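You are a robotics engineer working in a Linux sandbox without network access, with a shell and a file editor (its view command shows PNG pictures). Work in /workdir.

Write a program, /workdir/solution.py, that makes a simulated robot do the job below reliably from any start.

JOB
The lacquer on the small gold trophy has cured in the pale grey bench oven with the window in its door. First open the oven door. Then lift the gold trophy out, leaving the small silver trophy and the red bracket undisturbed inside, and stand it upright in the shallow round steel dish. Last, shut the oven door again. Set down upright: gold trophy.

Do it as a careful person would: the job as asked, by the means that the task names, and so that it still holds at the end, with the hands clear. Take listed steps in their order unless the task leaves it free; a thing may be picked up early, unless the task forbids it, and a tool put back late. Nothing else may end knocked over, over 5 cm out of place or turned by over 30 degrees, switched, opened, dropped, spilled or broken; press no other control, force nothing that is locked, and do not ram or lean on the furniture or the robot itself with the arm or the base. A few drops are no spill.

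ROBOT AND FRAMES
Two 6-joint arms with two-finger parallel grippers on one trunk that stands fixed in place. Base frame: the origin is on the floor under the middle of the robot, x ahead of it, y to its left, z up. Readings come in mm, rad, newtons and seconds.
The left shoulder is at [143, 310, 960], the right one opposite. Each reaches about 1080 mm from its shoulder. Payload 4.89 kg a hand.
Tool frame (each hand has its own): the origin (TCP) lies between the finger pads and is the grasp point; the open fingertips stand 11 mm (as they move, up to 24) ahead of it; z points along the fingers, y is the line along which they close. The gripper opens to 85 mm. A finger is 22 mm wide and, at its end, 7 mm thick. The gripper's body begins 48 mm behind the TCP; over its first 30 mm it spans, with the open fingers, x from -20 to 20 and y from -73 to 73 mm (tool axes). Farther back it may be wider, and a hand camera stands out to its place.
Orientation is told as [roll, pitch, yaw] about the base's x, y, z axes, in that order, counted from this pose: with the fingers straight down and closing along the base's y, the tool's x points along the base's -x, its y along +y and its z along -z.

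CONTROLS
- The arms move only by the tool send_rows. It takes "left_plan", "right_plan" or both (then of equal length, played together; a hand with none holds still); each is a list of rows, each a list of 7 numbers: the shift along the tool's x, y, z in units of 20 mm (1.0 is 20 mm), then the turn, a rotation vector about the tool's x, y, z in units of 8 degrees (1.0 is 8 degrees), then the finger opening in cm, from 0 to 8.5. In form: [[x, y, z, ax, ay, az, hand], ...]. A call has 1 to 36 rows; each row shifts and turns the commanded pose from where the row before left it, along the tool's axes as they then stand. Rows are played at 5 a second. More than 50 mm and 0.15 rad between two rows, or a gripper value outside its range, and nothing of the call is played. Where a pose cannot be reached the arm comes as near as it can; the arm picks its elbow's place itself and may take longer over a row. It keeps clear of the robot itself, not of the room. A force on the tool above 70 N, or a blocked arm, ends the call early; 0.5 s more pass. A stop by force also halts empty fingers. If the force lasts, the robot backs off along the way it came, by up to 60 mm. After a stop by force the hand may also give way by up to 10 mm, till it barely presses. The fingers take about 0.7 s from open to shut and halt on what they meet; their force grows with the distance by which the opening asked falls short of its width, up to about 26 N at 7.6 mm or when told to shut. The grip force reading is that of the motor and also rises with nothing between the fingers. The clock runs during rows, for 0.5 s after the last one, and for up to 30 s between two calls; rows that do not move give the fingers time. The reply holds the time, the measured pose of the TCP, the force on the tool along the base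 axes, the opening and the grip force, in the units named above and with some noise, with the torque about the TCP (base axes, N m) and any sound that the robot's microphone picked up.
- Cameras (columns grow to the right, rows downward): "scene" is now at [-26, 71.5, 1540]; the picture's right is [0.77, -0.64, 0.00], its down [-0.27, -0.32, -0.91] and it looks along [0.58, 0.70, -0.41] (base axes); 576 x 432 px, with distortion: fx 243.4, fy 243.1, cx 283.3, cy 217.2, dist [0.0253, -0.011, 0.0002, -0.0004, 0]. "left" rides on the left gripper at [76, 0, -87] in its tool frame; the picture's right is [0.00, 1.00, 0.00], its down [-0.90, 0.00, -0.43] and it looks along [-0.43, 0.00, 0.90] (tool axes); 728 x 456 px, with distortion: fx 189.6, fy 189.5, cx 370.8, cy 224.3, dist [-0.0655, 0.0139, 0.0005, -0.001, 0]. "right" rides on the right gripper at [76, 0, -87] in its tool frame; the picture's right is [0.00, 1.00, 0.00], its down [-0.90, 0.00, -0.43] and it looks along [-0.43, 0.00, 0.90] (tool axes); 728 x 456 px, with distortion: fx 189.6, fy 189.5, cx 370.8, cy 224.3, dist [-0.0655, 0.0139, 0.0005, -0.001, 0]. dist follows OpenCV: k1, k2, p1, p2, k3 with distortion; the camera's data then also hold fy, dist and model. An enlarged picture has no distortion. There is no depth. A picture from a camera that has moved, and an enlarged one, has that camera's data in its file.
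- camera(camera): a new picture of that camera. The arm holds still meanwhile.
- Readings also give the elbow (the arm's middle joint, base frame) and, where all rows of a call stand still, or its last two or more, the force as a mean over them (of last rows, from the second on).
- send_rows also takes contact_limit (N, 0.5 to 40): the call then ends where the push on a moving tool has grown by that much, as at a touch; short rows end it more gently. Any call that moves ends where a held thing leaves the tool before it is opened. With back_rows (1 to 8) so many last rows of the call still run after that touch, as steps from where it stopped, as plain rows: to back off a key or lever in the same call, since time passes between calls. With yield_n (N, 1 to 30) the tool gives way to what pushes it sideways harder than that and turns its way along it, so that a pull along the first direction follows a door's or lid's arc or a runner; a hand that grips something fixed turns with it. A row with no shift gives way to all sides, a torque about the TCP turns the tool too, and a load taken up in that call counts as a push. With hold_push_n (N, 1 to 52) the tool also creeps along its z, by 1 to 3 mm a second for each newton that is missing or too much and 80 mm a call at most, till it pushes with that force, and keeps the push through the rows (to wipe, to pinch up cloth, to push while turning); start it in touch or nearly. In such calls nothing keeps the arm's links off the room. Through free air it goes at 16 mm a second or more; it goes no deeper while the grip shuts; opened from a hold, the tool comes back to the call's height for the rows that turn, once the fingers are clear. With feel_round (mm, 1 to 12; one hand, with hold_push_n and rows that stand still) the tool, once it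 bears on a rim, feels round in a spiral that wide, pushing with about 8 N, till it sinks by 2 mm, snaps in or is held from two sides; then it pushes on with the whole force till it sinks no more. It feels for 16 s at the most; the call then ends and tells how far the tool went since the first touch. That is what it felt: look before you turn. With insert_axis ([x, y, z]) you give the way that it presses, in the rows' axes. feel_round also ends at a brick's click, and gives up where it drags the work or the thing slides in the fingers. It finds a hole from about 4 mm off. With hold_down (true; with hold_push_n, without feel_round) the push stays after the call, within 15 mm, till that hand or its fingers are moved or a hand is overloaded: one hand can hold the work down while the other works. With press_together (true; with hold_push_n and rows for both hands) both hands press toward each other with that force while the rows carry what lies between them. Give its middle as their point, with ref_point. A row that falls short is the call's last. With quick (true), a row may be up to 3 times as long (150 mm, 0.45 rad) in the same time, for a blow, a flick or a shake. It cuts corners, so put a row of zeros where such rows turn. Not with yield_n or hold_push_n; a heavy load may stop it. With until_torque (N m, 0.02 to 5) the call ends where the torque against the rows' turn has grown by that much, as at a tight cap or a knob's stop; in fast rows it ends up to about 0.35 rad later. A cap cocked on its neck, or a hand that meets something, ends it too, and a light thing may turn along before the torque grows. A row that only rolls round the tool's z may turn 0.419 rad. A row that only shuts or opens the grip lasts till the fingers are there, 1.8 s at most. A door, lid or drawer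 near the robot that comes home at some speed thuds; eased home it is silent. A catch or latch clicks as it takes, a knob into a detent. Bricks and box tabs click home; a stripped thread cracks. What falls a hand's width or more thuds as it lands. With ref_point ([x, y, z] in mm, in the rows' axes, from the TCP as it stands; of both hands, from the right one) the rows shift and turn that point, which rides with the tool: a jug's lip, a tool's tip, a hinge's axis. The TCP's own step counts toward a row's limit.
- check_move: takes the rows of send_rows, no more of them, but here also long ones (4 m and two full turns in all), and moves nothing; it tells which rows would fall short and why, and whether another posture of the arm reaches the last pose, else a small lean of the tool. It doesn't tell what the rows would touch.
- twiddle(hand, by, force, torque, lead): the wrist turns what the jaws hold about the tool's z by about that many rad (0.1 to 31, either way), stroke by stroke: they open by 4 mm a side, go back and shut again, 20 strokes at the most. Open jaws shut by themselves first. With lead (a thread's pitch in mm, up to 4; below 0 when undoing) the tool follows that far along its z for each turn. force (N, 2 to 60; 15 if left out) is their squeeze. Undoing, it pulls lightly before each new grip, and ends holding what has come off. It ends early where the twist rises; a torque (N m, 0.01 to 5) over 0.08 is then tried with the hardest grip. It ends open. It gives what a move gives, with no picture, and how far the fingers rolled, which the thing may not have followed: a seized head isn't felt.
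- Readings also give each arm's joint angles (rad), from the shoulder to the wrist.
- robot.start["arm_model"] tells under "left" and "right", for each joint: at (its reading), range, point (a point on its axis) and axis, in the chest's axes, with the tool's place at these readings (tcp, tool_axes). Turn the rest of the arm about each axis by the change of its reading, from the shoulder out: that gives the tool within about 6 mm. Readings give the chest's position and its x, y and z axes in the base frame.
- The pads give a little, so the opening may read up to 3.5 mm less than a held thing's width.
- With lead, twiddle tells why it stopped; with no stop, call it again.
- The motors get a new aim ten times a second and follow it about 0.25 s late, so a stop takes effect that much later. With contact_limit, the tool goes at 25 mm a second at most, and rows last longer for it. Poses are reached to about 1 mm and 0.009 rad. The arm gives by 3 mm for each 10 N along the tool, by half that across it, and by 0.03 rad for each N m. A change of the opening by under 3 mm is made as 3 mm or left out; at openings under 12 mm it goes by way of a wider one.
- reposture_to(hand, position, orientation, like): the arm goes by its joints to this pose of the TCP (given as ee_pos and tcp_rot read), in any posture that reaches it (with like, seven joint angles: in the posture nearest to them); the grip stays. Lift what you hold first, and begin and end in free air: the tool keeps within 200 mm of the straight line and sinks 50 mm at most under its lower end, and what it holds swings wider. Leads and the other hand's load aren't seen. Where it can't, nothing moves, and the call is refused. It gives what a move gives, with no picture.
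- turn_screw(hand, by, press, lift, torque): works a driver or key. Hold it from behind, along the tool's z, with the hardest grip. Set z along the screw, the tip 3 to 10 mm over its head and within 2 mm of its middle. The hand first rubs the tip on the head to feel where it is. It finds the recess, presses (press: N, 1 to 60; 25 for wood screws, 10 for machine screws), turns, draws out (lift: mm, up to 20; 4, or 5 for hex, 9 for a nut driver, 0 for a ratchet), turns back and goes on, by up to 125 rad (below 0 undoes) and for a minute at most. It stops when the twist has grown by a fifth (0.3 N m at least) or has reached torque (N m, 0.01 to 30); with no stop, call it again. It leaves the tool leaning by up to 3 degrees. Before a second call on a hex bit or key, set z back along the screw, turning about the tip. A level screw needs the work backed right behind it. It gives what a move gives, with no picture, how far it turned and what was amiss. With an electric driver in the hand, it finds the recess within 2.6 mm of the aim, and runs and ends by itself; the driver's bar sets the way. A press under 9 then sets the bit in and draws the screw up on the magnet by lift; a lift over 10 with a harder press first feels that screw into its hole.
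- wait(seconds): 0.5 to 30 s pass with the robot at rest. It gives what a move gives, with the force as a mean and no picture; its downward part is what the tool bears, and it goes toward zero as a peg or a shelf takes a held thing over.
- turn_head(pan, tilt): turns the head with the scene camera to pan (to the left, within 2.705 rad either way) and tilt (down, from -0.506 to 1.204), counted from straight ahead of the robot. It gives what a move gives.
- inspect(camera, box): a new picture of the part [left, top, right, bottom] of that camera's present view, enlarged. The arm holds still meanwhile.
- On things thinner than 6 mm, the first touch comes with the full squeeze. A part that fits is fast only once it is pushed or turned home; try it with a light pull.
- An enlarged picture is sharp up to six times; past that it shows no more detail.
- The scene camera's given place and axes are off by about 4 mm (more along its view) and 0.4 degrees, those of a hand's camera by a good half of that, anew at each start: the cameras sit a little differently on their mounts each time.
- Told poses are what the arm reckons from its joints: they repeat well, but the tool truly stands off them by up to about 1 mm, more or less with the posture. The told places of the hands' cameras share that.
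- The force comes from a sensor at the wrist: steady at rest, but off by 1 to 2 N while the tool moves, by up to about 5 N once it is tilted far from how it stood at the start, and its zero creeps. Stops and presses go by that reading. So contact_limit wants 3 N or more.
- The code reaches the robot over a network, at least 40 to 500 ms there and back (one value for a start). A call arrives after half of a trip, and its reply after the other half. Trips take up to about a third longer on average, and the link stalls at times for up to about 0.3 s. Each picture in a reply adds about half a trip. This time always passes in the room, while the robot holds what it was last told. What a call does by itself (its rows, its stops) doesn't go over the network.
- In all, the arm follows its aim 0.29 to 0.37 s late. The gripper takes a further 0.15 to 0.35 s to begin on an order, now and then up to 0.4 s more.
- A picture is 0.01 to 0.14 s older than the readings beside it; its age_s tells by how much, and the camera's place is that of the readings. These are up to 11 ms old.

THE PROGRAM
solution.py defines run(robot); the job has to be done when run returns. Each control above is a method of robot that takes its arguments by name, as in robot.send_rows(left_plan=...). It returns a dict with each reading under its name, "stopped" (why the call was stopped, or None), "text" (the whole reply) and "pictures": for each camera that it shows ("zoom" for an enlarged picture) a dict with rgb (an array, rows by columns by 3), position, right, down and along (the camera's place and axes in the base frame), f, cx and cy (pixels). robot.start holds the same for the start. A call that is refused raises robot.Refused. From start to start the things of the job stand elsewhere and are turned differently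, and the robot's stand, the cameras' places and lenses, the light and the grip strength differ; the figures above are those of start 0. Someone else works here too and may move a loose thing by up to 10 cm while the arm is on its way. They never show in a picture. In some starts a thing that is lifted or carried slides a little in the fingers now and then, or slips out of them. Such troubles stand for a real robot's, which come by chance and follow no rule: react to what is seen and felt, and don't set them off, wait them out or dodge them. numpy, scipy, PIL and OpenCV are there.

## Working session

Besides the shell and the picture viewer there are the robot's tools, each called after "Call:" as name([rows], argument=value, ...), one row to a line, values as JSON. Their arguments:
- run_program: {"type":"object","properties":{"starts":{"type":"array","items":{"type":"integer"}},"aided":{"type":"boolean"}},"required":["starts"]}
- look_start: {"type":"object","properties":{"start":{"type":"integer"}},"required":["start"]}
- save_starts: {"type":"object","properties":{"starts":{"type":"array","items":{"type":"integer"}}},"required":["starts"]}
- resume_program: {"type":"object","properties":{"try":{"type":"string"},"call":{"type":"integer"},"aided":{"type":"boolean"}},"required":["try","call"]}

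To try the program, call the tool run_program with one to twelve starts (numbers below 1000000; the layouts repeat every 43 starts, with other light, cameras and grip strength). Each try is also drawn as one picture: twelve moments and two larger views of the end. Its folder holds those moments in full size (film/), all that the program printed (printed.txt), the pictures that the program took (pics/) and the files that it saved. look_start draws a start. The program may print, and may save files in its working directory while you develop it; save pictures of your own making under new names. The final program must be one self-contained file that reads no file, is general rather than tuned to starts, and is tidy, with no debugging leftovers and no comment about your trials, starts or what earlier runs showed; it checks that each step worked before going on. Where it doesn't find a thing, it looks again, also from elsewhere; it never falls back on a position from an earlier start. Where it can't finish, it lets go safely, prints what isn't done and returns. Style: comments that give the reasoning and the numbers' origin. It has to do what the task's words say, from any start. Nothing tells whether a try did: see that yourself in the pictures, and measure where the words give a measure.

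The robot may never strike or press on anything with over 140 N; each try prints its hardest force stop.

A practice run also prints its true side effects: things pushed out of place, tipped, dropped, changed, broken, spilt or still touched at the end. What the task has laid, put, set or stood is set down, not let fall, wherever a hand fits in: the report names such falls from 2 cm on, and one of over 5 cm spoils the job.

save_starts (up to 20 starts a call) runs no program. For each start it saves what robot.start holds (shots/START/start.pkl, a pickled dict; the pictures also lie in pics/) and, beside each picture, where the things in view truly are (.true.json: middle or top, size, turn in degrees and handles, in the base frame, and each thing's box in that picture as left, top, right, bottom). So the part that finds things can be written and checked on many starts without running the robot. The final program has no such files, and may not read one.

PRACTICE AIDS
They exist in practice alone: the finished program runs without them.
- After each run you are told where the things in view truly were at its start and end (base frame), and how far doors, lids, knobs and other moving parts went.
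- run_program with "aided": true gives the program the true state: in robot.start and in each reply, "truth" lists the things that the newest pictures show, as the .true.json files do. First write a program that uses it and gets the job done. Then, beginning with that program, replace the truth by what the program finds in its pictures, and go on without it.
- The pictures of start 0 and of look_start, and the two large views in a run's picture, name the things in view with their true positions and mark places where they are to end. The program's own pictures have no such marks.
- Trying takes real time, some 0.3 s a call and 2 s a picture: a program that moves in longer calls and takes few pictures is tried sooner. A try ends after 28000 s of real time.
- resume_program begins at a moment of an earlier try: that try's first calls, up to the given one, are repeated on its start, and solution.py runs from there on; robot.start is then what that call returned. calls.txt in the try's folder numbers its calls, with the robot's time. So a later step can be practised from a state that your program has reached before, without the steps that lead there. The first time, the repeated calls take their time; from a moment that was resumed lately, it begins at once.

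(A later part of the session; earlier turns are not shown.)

```bash
cd /workdir; cat dev/src/1_kin.py dev/src/2_room.py
```

```text
"""Open the bench oven, stand the gold trophy in the steel dish, shut the oven.

The oven is narrow and its back lies near the end of the arms' reach, so no
fixed way of reaching in will do.  The program therefore

  * finds the oven and the loose things by fitting their outlines to pictures,
  * checks every move of the whole arm against a model of the place,
  * searches both arms and all their postures for the grasp with the most room,
  * and looks and feels after each step whether it did what it should.

Units are mm and rad.  The oven's frame has its origin on the bench under the
door's hinge, x into the oven, y to the left and z up.
"""
import copy
import warnings
from collections import namedtuple
from dataclasses import dataclass, field, replace

import cv2
import numpy as np
from scipy import sparse
from scipy.optimize import least_squares
from scipy.sparse.linalg import spsolve
from scipy.spatial import cKDTree
from scipy.spatial.transform import Rotation

UP = np.array([0.0, 0.0, 1.0])
RANDOM = np.random.default_rng(0)


class Trouble(Exception):
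    """A step could not be done; the text tells why."""


def dot(a, b):
    return (a * b).sum(-1)


def unit(vectors):
    return vectors / (np.linalg.norm(vectors, axis=-1, keepdims=True) + 1e-9)


def wrap(angle, middle=0.0):
    return (angle - middle + np.pi) % (2 * np.pi) - np.pi + middle


def turn_z(angle):
    c, s = np.cos(angle), np.sin(angle)
    return np.array([[c, -s, 0.0], [s, c, 0.0], [0.0, 0.0, 1.0]])


def leaning(heading, tilt):
    """The direction that leans from the upright by tilt, toward heading."""
    heading, tilt = np.broadcast_arrays(heading, tilt)
    return np.stack([np.sin(tilt) * np.cos(heading), np.sin(tilt) * np.sin(heading), np.cos(tilt)], -1)


def box_corners(low, high):
    return np.array([(x, y, z) for x in (low[0], high[0]) for y in (low[1], high[1]) for z in (low[2], high[2])], float)


def ring(radius, z, count):
    angles = np.arange(count) * 2 * np.pi / count
    return np.c_[radius * np.cos(angles), radius * np.sin(angles), np.full(count, float(z))]


# ---------------------------------------------------------------------------
# Kinematics.  Lengths and ranges are those of robot.start["arm_model"].
# ---------------------------------------------------------------------------

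SIDE = {"left": 1, "right": -1}
OTHER = {"left": "right", "right": "left"}
UPPER_ARM, FOREARM, WRIST_1, WRIST_2, WRIST_3 = 425.0, 392.0, 127.0, 100.0, 242.0
WRIST_OFFSET = 134.0  # the wrist passes the first joint's axis at this distance
JOINT_RANGE = np.array([[-2.967, 2.967], [-1.658, 1.955], [0.035, 2.862],
                        [-1.152, 4.765], [-2.967, 2.967], [-3.054, 3.054]])
FULL_REACH = 816.5  # upper arm and forearm with the elbow at its end
TOOL_DOWN = np.diag([-1.0, 1.0, -1.0])  # the tool's axes at orientation [0, 0, 0]

# back: the arm leans backward over its shoulder, which puts its bulky first
# wrist joint on the other side of the hand.  over: the wrist stands above a
# level hand, not below it.
Posture = namedtuple("Posture", "hand back over")


def arm_base(hand):
    return np.array([60.0, 420.0 * SIDE[hand], 960.0])


def tool_axes(posture, poses):
    """The tool's axes for poses [x, y, z, yaw, pitch, roll].

    The fingers point along yaw and downward by pitch.  At roll 0 the camera is
    on the side of the wrist, which is the middle of the last joint's range.
    """
    yaw, pitch = poses[..., 3], poses[..., 4]
    roll = poses[..., 5:6] + (0.0 if posture.over else np.pi)
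    cy, sy, cp, sp = np.cos(yaw), np.sin(yaw), np.cos(pitch), np.sin(pitch)
    ahead = np.stack([cy * cp, sy * cp, -sp], -1)
    top = np.stack([cy * sp, sy * sp, cp], -1)
    right = np.stack([sy, -cy, 0 * sy], -1)
    cr, sr = np.cos(roll), np.sin(roll)
    return np.stack([cr * top + sr * right, cr * right - sr * top, ahead], -1)


def pose_of(posture, position, axes, near):
    """The inverse of tool_axes, with its angles close to those of the pose near."""
    ahead = axes[:, 2]
    yaw = wrap(np.arctan2(ahead[1], ahead[0]), near[3])
    pose = np.array([*position, yaw, -np.arcsin(ahead[2]), 0.0])
    top, right, _ = tool_axes(posture, pose).T
    pose[5] = wrap(np.arctan2(axes[:, 0] @ right, axes[:, 0] @ top), near[5])
    return pose


def axes_from_orientation(orientation):
    return Rotation.from_euler("xyz", orientation).as_matrix() @ TOOL_DOWN


def orientation_from_axes(axes):
    with warnings.catch_warnings():  # a level tool is in gimbal lock; any solution will do
        warnings.simplefilter("ignore")
        return Rotation.from_matrix(axes @ TOOL_DOWN).as_euler("xyz")


# shoulder, elbow, wrist1, wrist2: joint centres.  out: the axis of the arm's
# parallel joints, from wrist2 toward wrist1.  neck: from wrist2 toward the tool.
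Links = namedtuple("Links", "shoulder elbow wrist1 wrist2 out neck")


def forward(hand, joints):
    """The tool's position and axes, and the links, for six joint angles."""
    side, (q0, q1, q2, q3, q4, q5) = SIDE[hand], joints
    ahead, left, _ = turn_z(-side * q0).T
    out, base = side * left, arm_base(hand)
    elbow = base + (WRIST_1 - WRIST_OFFSET) * out + UPPER_ARM * (np.sin(q1) * ahead + np.cos(q1) * UP)
    wrist1 = elbow + FOREARM * (np.sin(q1 + q2) * ahead + np.cos(q1 + q2) * UP)
    neck = np.cos(q1 + q2 - q3) * ahead - np.sin(q1 + q2 - q3) * UP
    z = -out * np.cos(q4) - np.cross(neck, left) * np.sin(q4)
    x = Rotation.from_rotvec(-side * z * q5).apply(-neck)
    links = Links(base, elbow, wrist1, wrist1 - WRIST_1 * out, out, neck)
    return links.wrist2 + WRIST_2 * neck + WRIST_3 * z, np.c_[x, np.cross(z, x), z], links


def inverse(posture, poses):
    """Joint angles and links for many poses, and their slack in mm.

    The slack is negative where a pose is out of reach, beyond a joint's range
    or so near a singularity that the joints would have to race.
    """
    side, base = SIDE[posture.hand], arm_base(posture.hand)
    x, _, z = np.moveaxis(tool_axes(posture, poses * [1, 1, 1, 1, 1, 0]), -1, 0)
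    wrist3 = poses[:, :3] - WRIST_3 * z - base
    radius = np.hypot(wrist3[:, 0], wrist3[:, 1])
    skew = np.arcsin(np.minimum(WRIST_OFFSET / radius, 1))
    heading = wrap(np.arctan2(wrist3[:, 1], wrist3[:, 0]) + side * (np.pi - skew if posture.back else skew))
    ahead = np.c_[np.cos(heading), np.sin(heading), 0 * heading]
    left = np.c_[-ahead[:, 1], ahead[:, 0], 0 * heading]
    out = side * left
    q4 = np.arccos(np.clip(-dot(z, out), -0.9999, 0.9999)) * (1 if posture.over == posture.back else -1)
    neck = np.cross(z, left) / np.sin(q4)[:, None]
    wrist2 = wrist3 - WRIST_2 * neck
    reach = np.hypot(dot(wrist2, ahead), wrist2[:, 2])
    q2 = np.arccos(np.clip((reach ** 2 - UPPER_ARM ** 2 - FOREARM ** 2) / (2 * UPPER_ARM * FOREARM), -1, 1))
    q1 = (np.arctan2(dot(wrist2, ahead), wrist2[:, 2])
          - np.arctan2(FOREARM * np.sin(q2), UPPER_ARM + FOREARM * np.cos(q2)))
    q3 = wrap(q1 + q2 - np.arctan2(-neck[:, 2], dot(neck, ahead)), JOINT_RANGE[3].mean())
    q5 = np.arctan2(side * dot(np.cross(neck, x), z), -dot(neck, x)) - side * poses[:, 5]
    joints = np.c_[-side * heading, q1, q2, q3, q4, q5]

    # These limits are known exactly, so little slack is worth much room: 1 mm of
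    # reach as much as 5 mm.  The reach also stands for the stretched elbow's range.
    spare = np.minimum(joints - JOINT_RANGE[:, 0], JOINT_RANGE[:, 1] - joints)
    spare[:, 2] = JOINT_RANGE[2, 1] - q2
    slack = np.c_[5 * (FULL_REACH - reach), radius - WRIST_OFFSET - 10,
                  300 * spare, 200 * (np.abs(np.sin(q4)) - 0.15)]
    elbow = (base + (WRIST_1 - WRIST_OFFSET) * out
             + UPPER_ARM * (np.sin(q1)[:, None] * ahead + np.cos(q1)[:, None] * UP))
    return joints, Links(base, elbow, base + wrist2 + WRIST_1 * out, base + wrist2, out, neck), slack


# ---------------------------------------------------------------------------
# Shapes.  The robot is a set of balls [x, y, z, radius]; the room is a distance
# field.  The robot's outline was gauged by touch and holds to about 2 mm.
# ---------------------------------------------------------------------------

def balls(centres, radius):
    return np.c_[np.reshape(centres, (-1, 3)), np.full(np.size(centres) // 3, float(radius))]


def finger_tip(opening):
    """How far the fingertips stand ahead of the TCP."""
    return np.interp(opening, [0, 25, 55, 85], [24, 23, 19, 11])


def hand_balls(opening):
    """Gripper, camera and last wrist joint in the tool's frame."""
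    half, tip = opening / 2, finger_tip(opening)
    knuckle = np.array([half + 25, tip - 50])
    heel = np.array([np.interp(opening, [0, 25, 85], [57, 62, 62]), np.interp(opening, [0, 85], [-63, -88])])
    quarter = [(7.5, half + 3.5, tip - 3.5, 4.5), (5.5, half + 5.5, tip - 11, 6),
               (4.5, half + 6.8, tip - 21, 7), (4.5, half + 7, tip - 31, 7),
               (6, half + 16, tip - 41, 8), (6, *knuckle, 8)]
    quarter += [(6, *(knuckle + share * (heel - knuckle)), 7) for share in (0.33, 0.67, 1)]
    middle = [(0, half + 2, tip - 54, 15), (0, half / 2 + 8, tip / 2 - 62, 17.5), (0, 15, -72, 19.5),
              (0, 26, -90, 19.5), (-41, 5, -96, 13), (-41, 5, -111, 13)]
    return np.vstack([
        [np.multiply(ball, (x, y, 1, 1)) for ball in quarter for x in (1, -1) for y in (1, -1)],
        [np.multiply(ball, (1, y, 1, 1)) for ball in middle for y in (1, -1)],
        balls([(x, y, z) for x, z in ((78, -90), (89, -106), (74, -111)) for y in (5, -5)], 10),
        balls([(44, 0, -112), (60, 0, -106)], 13),
        balls(ring(24, -108, 8), 14), balls([(0, 0, z) for z in (-130, -152, -174)], 38.5),
        balls([(0, 0, z) for z in (-200, -228, -256)], 41.5), balls(ring(25, -284, 8), 17)])


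HAND_TABLE = np.array([hand_balls(opening) for opening in range(86)])


def arm_balls(links, ahead):
    """Centres and radii of the balls from the shoulder to the second wrist joint."""
    shoulder, elbow, wrist1, wrist2, out, neck = links
    upper = (elbow + (WRIST_OFFSET - WRIST_1) * out - shoulder) / UPPER_ARM
    fore = (wrist1 - elbow) / FOREARM
    across = np.cross(neck, ahead)
    parts = [(shoulder + 0 * out + k * UP, 82) for k in (0, -80)] + [(shoulder - 120 * out, 86)]
    parts += [(shoulder - 135 * out + k * upper, 54) for k in (110, 160, 210, 260, 310)]
    parts += [(shoulder - 122 * out + k * upper, 86) for k in (50, 372, 408)]
    parts += [(elbow - 16 * out + k * fore, 70) for k in (-15, 30, 78)]
    parts += [(elbow + k * fore, 42) for k in (150, 185, 220, 255)]
    parts += [(wrist1 + 5 * out + k * fore, 60.5) for k in (-63, -28, 7)]
    parts += [(wrist2 + k * out, 40) for k in (30, 60)] + [(wrist2 + k * neck, 41.5) for k in (-14, 16, 46)]
    parts += [(wrist2 - 42 * neck + u * ahead + v * across, 17) for u, v, _ in ring(25, 0, 8)]
    return np.stack([centre for centre, _ in parts], -2), np.array([radius for _, radius in parts], float)


def robot_balls(hand, joints, opening):
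    """A whole arm as it stands, in the base frame."""
    position, axes, links = forward(hand, joints)
    on_hand = HAND_TABLE[int(np.clip(opening, 0, 85))]
    return np.r_[np.c_[position + on_hand[:, :3] @ axes.T, on_hand[:, 3]], np.c_[arm_balls(links, axes[:, 2])]]


# The trophies meet the fingers as a plain cone, from the block to the rim.
TROPHY_HEIGHT, FOOT_RADIUS, RIM_RADIUS = 104.0, 14.0, 23.3
TROPHY_BALLS = np.vstack([balls(ring(8.5, 5, 4), 5.5), balls(ring(17.5, 98, 8), 6.5),
                          [(0, 0, z, FOOT_RADIUS + 0.09 * z) for z in (20, 38, 58, 80)]])
LYING_TILT, LYING_FOOT = np.radians(87), 16.3  # how that cone lies: its tilt, and the height of the foot's middle
Trophy = namedtuple("Trophy", "foot axis")  # the middle of its foot, and the direction to its cup
DISH_RADIUS, DISH_HEIGHT, DISH_FLOOR = 62.0, 27.0, 4.0
BENCH_TOP = 900.0  # above the floor
SHELF = 96.0
HANDLE = np.array([-35.0, -330.0, 0.0])  # the upright bar, with the door shut
DOOR_STOP = np.radians(110)

# Boxes (low corner, high corner) in the oven's frame.
DOOR_BOXES = [((0, -360, 18), (24, 0, 330))]
HANDLE_BOXES = [((-40, -335, 112), (-30, -325, 252)), ((-40, -335, 112), (0, -325, 126)),
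                ((-40, -335, 238), (0, -325, 252))]
CASE_BOXES = [((27, -30, 0), (380, 0, 330)), ((26, -510, 0), (380, -330, 330)), ((27, -510, 300), (380, 0, 330))]
FIXED_BOXES = CASE_BOXES + [
    ((-180, -3000, -900), (600, 3000, 0)),  # bench
    ((28, -510, 0), (380, 0, 48)), ((49, -510, 0), (380, 0, SHELF)),  # floor; shelf and all below it
    ((345, -3000, 0), (600, 3000, 2000)), ((220, -200, 330), (380, 0, 400)),  # back and wall; flue
    ((-4, -462, 173), (27, -408, 227)), ((8, -480, 42), (27, -390, 78)),  # dial and buttons, with a margin
    # Keep out of the rest of the bench, where other people's things stand.
    ((50, -3000, 0), (600, -705, 90)), ((120, -3000, 0), (600, -770, 330)), ((-180, -3000, 0), (600, -1010, 170)),
    ((-130, 210, 0), (600, 3000, 30)), ((50, 310, 0), (600, 3000, 260))]
TRUNK = (np.array([-80.0, 0.0, 300.0]), np.array([-80.0, 0.0, 1560.0]), 150.0)  # with the head


def corner_distance(*gaps):
    """Signed distance to a shape that is bounded on its own along each of several axes."""
    outside = sum(np.maximum(gap, 0) ** 2 for gap in gaps)
    return np.sqrt(outside) + np.minimum(np.maximum.reduce(gaps), 0)


def box_distance(points, low, high):
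    return corner_distance(*(np.maximum(a - p, p - b) for p, a, b in zip(points, low, high)))


def rod_distance(points, start, end, radius):
    along, offset = end - start, points - start
    share = np.clip(dot(offset, along) / dot(along, along), 0, 1)
    return np.linalg.norm(offset - share[..., None] * along, axis=-1) - radius


def turned(points, origin, angle):
    """Points [x, y, z] as seen from a frame that stands at origin and is turned about z."""
    x, y = points[0] - np.float32(origin[0]), points[1] - np.float32(origin[1])
    c, s = np.float32(np.cos(angle)), np.float32(np.sin(angle))
    return c * x + s * y, c * y - s * x, points[2]


def trophy_distance(points, foot):
    x, y, z = (p - np.float32(f) for p, f in zip(points, foot))
    radius = FOOT_RADIUS + (RIM_RADIUS - FOOT_RADIUS) * np.clip(z / (TROPHY_HEIGHT - 3), 0, 1)
    return corner_distance(np.hypot(x, y) - radius, np.maximum(-z, z - TROPHY_HEIGHT))


@dataclass
class Room:
    """What is known of the place.  The things are given in the oven's frame."""
    origin: np.ndarray  # of the oven's frame, in the base frame
    yaw: float
    door: float = 0.0  # how far it is open; may be one angle for each pose tested
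    gold: np.ndarray = None  # the middle of its foot
    silver: np.ndarray = None
    bracket: np.ndarray = None  # x, y and turn
    dish: np.ndarray = None  # the middle of its floor
    handle_held: bool = False
    parked: dict = field(default_factory=dict)  # joint angles of the arms as they stand

    def to_base(self, points):
        return self.origin + np.asarray(points, float) @ turn_z(self.yaw).T

    def to_oven(self, points):
        return (np.asarray(points, float) - self.origin) @ turn_z(self.yaw)

    def distance(self, points):
        """From points of the base frame, shaped (poses, balls, 3), to the nearest thing."""
        points = np.ascontiguousarray(np.moveaxis(self.to_oven(points), -1, 0), np.float32)
        on_door = turned(points, (0, 0), -np.reshape(self.door, (-1, 1)))
        found = [box_distance(points, *box) for box in FIXED_BOXES]
        found += [box_distance(on_door, *box) for box in DOOR_BOXES + HANDLE_BOXES[self.handle_held:]]
        if self.gold is not None:
            found.append(trophy_distance(points, self.gold) + 1.5)  # brushing this one does no harm
        if self.silver is not None:
            found.append(trophy_distance(points, self.silver))
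        if self.bracket is not None:
            local = turned(points, self.bracket, self.bracket[2])
            found.append(box_distance(local, (-40, -20, SHELF), (40, 20, SHELF + 45)))
        if self.dish is not None:
            x, y, z = turned(points, self.dish, 0)
            found.append(corner_distance(np.hypot(x, y) - DISH_RADIUS, z - DISH_HEIGHT))
        return np.minimum.reduce(found)

    def gaps(self, posture, poses, opening, load=None):
        """The room that each part of an arm has at each pose, and the pose's slack.

        load: balls in the tool's frame for what the hand carries.
        """
        _, links, slack = inverse(posture, poses)
        axes = tool_axes(posture, poses)
        hand = HAND_TABLE[np.broadcast_to(np.round(opening).astype(int), len(poses))]
        if load is not None:
            hand = np.concatenate([hand, np.broadcast_to(load, (len(poses), *load.shape[-2:]))], 1)
        on_hand = poses[:, None, :3] + hand[..., :3] @ axes.transpose(0, 2, 1)
        on_arm, arm_radii = arm_balls(links, axes[..., 2])
        centres = np.concatenate([on_hand, on_arm], 1)
        radii = np.r_[hand[0, :, 3], arm_radii]
        to_room = self.distance(centres) - radii

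        # The robot guards against meeting itself, so a sample of the balls is
        # enough here to keep the plan from running into that guard.
        rods = [TRUNK]
        if OTHER[posture.hand] in self.parked:
            tcp, _, other = forward(OTHER[posture.hand], self.parked[OTHER[posture.hand]])
            rods += [(other.shoulder - 125 * other.out, other.elbow - 118 * other.out, 90),
                     (other.elbow, other.wrist1, 70), (other.wrist2, other.wrist2 + WRIST_2 * other.neck, 70),
                     (other.wrist2 + WRIST_2 * other.neck, tcp, 90)]
        some = np.flatnonzero(radii > 38)[::2]
        some = np.r_[some, 0, 3, 32, 35, 50]  # with fingertips, heels and camera
        to_robot = np.minimum.reduce([rod_distance(centres[:, some], *rod) for rod in rods]) - radii[some]
        near_wrist = [32, 35, 44, 47, 50, 53, 64, 66]  # heels, the box under the hand, camera, flange
        own = [(links.elbow, links.wrist1, 62), (links.shoulder - 125 * links.out, links.elbow - 118 * links.out, 70)]
        to_own = np.minimum.reduce([rod_distance(centres[:, near_wrist], a[:, None], b[:, None], radius)
                                    for a, b, radius in own]) - radii[near_wrist]
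        return np.c_[to_room, to_robot - 5, to_own, slack]

    def clearance(self, posture, poses, opening, load=None):
        return self.gaps(posture, poses, opening, load).min(1)
```

```bash
cd /workdir; cat dev/src/3_plan.py
```

```text
# ---------------------------------------------------------------------------
# Paths.  A path is an array of poses; gaps is a function as Room.gaps of poses.
# ---------------------------------------------------------------------------

POSE_SCALE = np.array([1, 1, 1, 220, 220, 140.0])  # how far a turn by 1 rad moves the hand's parts
LEAST_ROOM = 1.0  # no path is taken that has less


def lengths(steps):
    return np.linalg.norm(steps * POSE_SCALE, axis=-1)


def straight(start, goal, step):
    return np.linspace(start, goal, int(lengths(goal - start) / step) + 2)


def respace(path, steps):
    """The same path with its poses apart by about steps, given for each old pose."""
    steps = np.broadcast_to(steps, len(path))
    count = np.r_[0, np.cumsum(lengths(np.diff(path, axis=0)) * (1 / steps[1:] + 1 / steps[:-1]) / 2)]
    marks = np.linspace(0, count[-1], int(count[-1]) + 3)
    return np.array([np.interp(marks, count, column) for column in path.T]).T


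def free_steps(gaps, lines, floor):
    """How many poses of each line have at least floor of room, counted from its beginning."""
    free = gaps(lines.reshape(-1, 6)).min(1).reshape(lines.shape[:2]) >= floor
    return np.cumprod(free, axis=1).sum(1)


def is_free(gaps, start, goal, floor):
    line = straight(start, goal, 8)
    return all(gaps(poses).min() >= floor for poses in (line[::6], line))  # a coarse test settles most


def explore(gaps, start, goal, floor, rounds):
    """A rough path with at least floor of room, from two random trees, or None."""
    def branch(tree, node):
        return [] if node < 0 else branch(tree, parents[tree][node]) + [nodes[tree][node]]

    nodes, parents, tried = [start[None], goal[None]], [[-1], [-1]], set()
    margin = np.array([250, 250, 200, 0.7, 0.5, 0.5])
    low, high = np.minimum(start, goal) - margin, np.maximum(start, goal) + margin
    for turn in range(rounds):
        tree = turn % 2
        own, other = nodes[tree], nodes[1 - tree]
        index = cKDTree(own * POSE_SCALE)
        apart, nearest = index.query(other[-300:] * POSE_SCALE)
        pairs = np.c_[nearest, np.arange(len(other))[-300:]][np.argsort(apart), ::1 - 2 * tree]
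        for a, b in [pair for pair in map(tuple, pairs) if pair not in tried][:3]:
            tried.add((a, b))
            if is_free(gaps, nodes[0][a], nodes[1][b], floor):
                return np.array(branch(0, a) + branch(1, b)[::-1])
        # Aims lie anywhere, or near the tree, where a narrow way is found sooner.
        near = own[RANDOM.integers(len(own), size=100)]
        aims = np.r_[RANDOM.uniform(low, high, (30, 6)), near + RANDOM.normal(0, 40, near.shape) / POSE_SCALE]
        roots = index.query(aims * POSE_SCALE)[1]
        steps = aims - own[roots]
        steps *= (RANDOM.uniform(2, 12, len(aims)) / lengths(steps))[:, None]
        lines = own[roots, None] + np.arange(1, 6)[:, None] * steps[:, None]
        reached = free_steps(gaps, lines, floor)
        grown = np.flatnonzero(reached)
        nodes[tree] = np.r_[own, lines[grown, reached[grown] - 1]]
        parents[tree] += list(roots[grown])
    return None


def shorten(gaps, path, floor):
    """Leave out the corners that a straight line can skip."""
    kept = [0]
    while kept[-1] < len(path) - 1:
        ends = range(len(path) - 1, kept[-1] + 1, -1)
        kept.append(next((k for k in ends if is_free(gaps, path[kept[-1]], path[k], floor)), kept[-1] + 1))
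    return path[kept]


def relax(gaps, path, rounds):
    """Pull a path taut while all that is near pushes it away (Newton's method).

    The push grows with the fourth power of nearness: in the open the path keeps
    some 40 mm off, and in a narrow place it takes the middle.
    """
    def nearness(gap):
        """The cost of a gap with its slope and bend; inside a thing it goes on as a parabola."""
        distance, depth = np.maximum(gap, 0) + 6, np.maximum(-gap, 0)
        cost = 0.08 * (40 / distance) ** 4
        slope, bend = -4 * cost / distance, 20 * cost / distance ** 2
        return cost - slope * depth + bend * depth ** 2 / 2, slope - bend * depth, bend

    def energy(path):
        return (lengths(np.diff(path, axis=0)) ** 2 / spans).sum() / 2 + shares @ nearness(gaps(path[1:-1]))[0].sum(1)

    path = respace(path, 10.0)
    most = 2 * len(path) + 20
    for _ in range(rounds):
        path = respace(path, np.clip(gaps(path).min(1), 7, 30))
        inner, count = path[1:-1], len(path) - 2
        if count > most:  # it is caught in something and only gets longer
            break
        steps = np.diff(path, axis=0) * POSE_SCALE
        spans = np.linalg.norm(steps, axis=1) + 1e-6
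        shares = (spans[1:] + spans[:-1]) / 2
        nudges = np.r_[np.zeros((1, 6)), np.diag(0.5 / POSE_SCALE)]
        probed = gaps((inner + nudges[:, None]).reshape(-1, 6)).reshape(7, count, -1)
        slopes = np.clip((probed[1:] - probed[0]) / 0.5, -8, 8)  # a joint's angle may jump
        _, push, stiffness = (term * shares[:, None] for term in nearness(probed[0]))
        headings = steps / spans[:, None]
        gradient = np.einsum("inm,nm->ni", slopes, push) + headings[:-1] - headings[1:]
        blocks = np.einsum("inm,jnm,nm->nij", slopes, slopes, stiffness)
        along = headings[:-1] + headings[1:]  # poses must not slide along the path, past a narrow place
        blocks += along[:, :, None] * along[:, None] * (1 + 10 * np.einsum("nii->n", blocks))[:, None, None]
        pull = np.repeat(1 / spans, 6)
        hessian = (sparse.block_diag(blocks)
                   + sparse.diags([pull[6:] + pull[:-6] + 1e-4, -pull[6:-6], -pull[6:-6]], [0, 6, -6], (6 * count,) * 2))
        shift = -spsolve(hessian.tocsc(), gradient.ravel()).reshape(count, 6)
        shift *= np.minimum(1, 30 / (np.linalg.norm(shift, axis=1, keepdims=True) + 1e-9))
        shift = np.pad(shift / POSE_SCALE, ((1, 1), (0, 0)))
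        better = min((path + size * shift for size in (1.5, 0.6, 0.2, 0.05, 0)), key=energy)
        path, moved = better, lengths(better - path).max()
        if moved < 0.1:
            break
    return path


def find_path(gaps, start, goal, hint=None):
    """A smooth path with much room, its poses the closer the less room they have; or None.

    hint: a path that led nearly from start to goal before.
    """
    def rough_paths():
        if hint is not None:
            yield np.r_[[start], hint[1:-1], [goal]]
        # Searching among slightly shrunken obstacles widens the narrow ways; relax restores the room.
        for floor, rounds in ((8, 60), (0, 100), (-4, 200), (-7, 200), (-4, 300)):
            floor = min(floor, ends - 4)
            rough = explore(gaps, start, goal, floor, rounds)
            if rough is not None:
                yield shorten(gaps, rough, floor)

    ends = gaps(np.array([start, goal])).min()
    best, best_room = None, min(LEAST_ROOM, ends - 1)
    for rough in rough_paths():
        path = relax(gaps, rough, rounds=50)
        room = gaps(respace(path, 3.0)).min()
        if room > best_room:
            best, best_room = path, room
        if room > min(0.6 * ends, ends - 1, 7):
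            break
    return None if best is None else respace(best, np.clip(1.2 * gaps(best).min(1), 5, 30))


def evolve(merit, low, high, first=600, rounds=14):
    """The best values between low and high for merit, and their merit."""
    low, high = np.array(low, float), np.array(high, float)
    values = RANDOM.uniform(low, high, (first, len(low)))
    merits = merit(values)
    for spread in np.geomspace(0.12, 0.004, rounds):
        best = np.argsort(-merits)[:14]
        values, merits = values[best], merits[best]
        # Differences between good values lead along the narrow valleys.
        a, b, c = values[RANDOM.integers(len(values), size=(3, 140))]
        young = a + RANDOM.normal(0, 0.6, (140, 1)) * (b - c) + RANDOM.normal(0, spread, a.shape) * (high - low)
        young = np.clip(young, low, high)
        values, merits = np.r_[values, young], np.r_[merits, merit(young)]
    return values[merits.argmax()], merits.max()


def comfort(room):
    """What so much room is worth: much at first, little beyond a finger's width."""
    return np.where(room > 0, -30 / (np.abs(room) + 2), -15 + room)


# ---------------------------------------------------------------------------
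# Grasps
# ---------------------------------------------------------------------------

POSTURES = [Posture(hand, back, over) for back in (False, True) for hand in SIDE for over in (True, False)]
GRIP_WIDTH = 40.0  # about where the fingers stand on the trophy

# height: above its foot, where the tool's axis meets the trophy's.  short: how
# far the TCP stays short of that point.  opening: of the fingers on the way in.
Grasp = namedtuple("Grasp", "posture yaw pitch roll height short opening")


def grasp_poses(room, grasp, foot, yaw=None):
    """The poses that hold a trophy standing at foot; the fields of grasp may be arrays."""
    yaw = room.yaw + (grasp.yaw if yaw is None else yaw)
    yaw, pitch, roll, height, short = np.broadcast_arrays(yaw, grasp.pitch, grasp.roll, grasp.height, grasp.short)
    ahead = np.stack([np.cos(yaw) * np.cos(pitch), np.sin(yaw) * np.cos(pitch), -np.sin(pitch)], -1)
    position = room.to_base(foot) + height[..., None] * UP - short[..., None] * ahead
    return np.concatenate([position, np.stack([yaw, pitch, roll], -1)], -1)


def tilt_of(roll):
    """How far a roll tilts the line along which the fingers close."""
    return roll - np.pi * np.round(roll / np.pi)


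def insecurity(grasp):
    """What speaks against a grasp, in the units of comfort.

    The pads should cover the cup well, close level, and be above the trophy's
    centre of weight.  They are 22 mm wide and end 21 mm beyond the TCP.
    """
    tilt = np.abs(tilt_of(grasp.roll))
    upper_pad = grasp.height + RIM_RADIUS * np.sin(tilt)
    return ((np.maximum(grasp.short - 3, 0) / 12) ** 3 + (tilt / 0.14) ** 2
            + (np.maximum(upper_pad - 92, 0) / 16) ** 4 + (np.maximum(78 - grasp.height, 0) / 45) ** 2)


def best_grasp(room, posture, target=None):
    """The best grasp of the gold trophy in a posture, and its merit.

    With a target, the same hold must be able to stand the trophy there.
    """
    emptied = replace(room, gold=None)

    def merit(values):
        grasp = Grasp(posture, *values.T[:6])
        worth = comfort(room.clearance(posture, grasp_poses(room, grasp, room.gold), grasp.opening))
        if target is not None:
            there = grasp_poses(room, grasp, target, yaw=values[:, 6])
            worth += comfort(emptied.clearance(posture, there, np.maximum(grasp.opening, 60)))
        return worth - insecurity(grasp)

    found = []
    for roll in (0, np.pi, -np.pi):  # the camera may be above or below the hand
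        values, worth = evolve(merit, [-1.35, -0.45, roll - 0.3, 25, -4, 44, -1.4],
                               [1.35, 0.8, roll + 0.3, 110, 22, 85, 1.4])
        found.append((Grasp(posture, *values[:6]), worth))
    return max(found, key=lambda pair: pair[1])


# ---------------------------------------------------------------------------
# The door
# ---------------------------------------------------------------------------

HANDLE_OPENING = 30.0  # 10 mm on each side of the bar, and a finger still fits between bar and door
HANDLE_MIDDLE = 182.0

# poses: where the hand holds the bar at each of the door's angles.
Swing = namedtuple("Swing", "posture angles poses merit")


def swing_for(room, posture, pitch, angles):
    """The best way for one hand to hold the bar over these angles, as far as it can.

    The round bar turns freely in the pads, so the hand's yaw is free at each
    angle; dynamic programming picks the smooth course with the most room.
    """
    yaws = room.yaw + np.arange(-2.6, 1.3, 0.06)
    poses = np.zeros((len(angles), len(yaws), 6))
    poses[..., :3] = room.to_base([turn_z(-angle) @ HANDLE + HANDLE_MIDDLE * UP for angle in angles])[:, None]
    poses[..., 3], poses[..., 4] = yaws, pitch
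    swinging = replace(room, door=np.repeat(angles, len(yaws)), handle_held=True)
    rooms = swinging.clearance(posture, poses.reshape(-1, 6), HANDLE_OPENING).reshape(poses.shape[:2])
    worth = np.where(rooms > 3, comfort(rooms) - pitch, -np.inf)  # a level hand pulls best
    jump = np.abs(np.subtract.outer(np.arange(len(yaws)), np.arange(len(yaws))))
    toll = np.where(jump <= 2, 0.15 * jump ** 2, np.inf)
    total, links = worth[0], []
    for row in worth[1:]:
        options = total - toll
        if not np.isfinite(options.max(1) + row).any():
            break
        links.append(options.argmax(1))
        total = options.max(1) + row
    if not np.isfinite(total).any():
        return Swing(posture, angles[:0], poses[:0, 0], -np.inf)
    course = [total.argmax()]
    for link in links[::-1]:
        course.insert(0, link[course[0]])
    return Swing(posture, angles[:len(course)], poses[range(len(course)), course], total.max() / len(course))


def swings(room, goal):
    """The ways to swing the door toward the angle goal, the farthest and roomiest first."""
    angles = np.linspace(room.door, goal, int(abs(goal - room.door) / 0.04) + 2)
    found = [swing_for(room, posture, pitch, angles)
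             for posture in POSTURES if not posture.back for pitch in (0.0, 0.3, 0.6, 0.9)]
    # A change of posture takes a little time, so the arm's first one wins a tie.
    return sorted((swing for swing in found if len(swing.angles) > 1),
                  key=lambda swing: -0.3 * len(swing.angles) - swing.merit + 0.3 * swing.posture.over)
```

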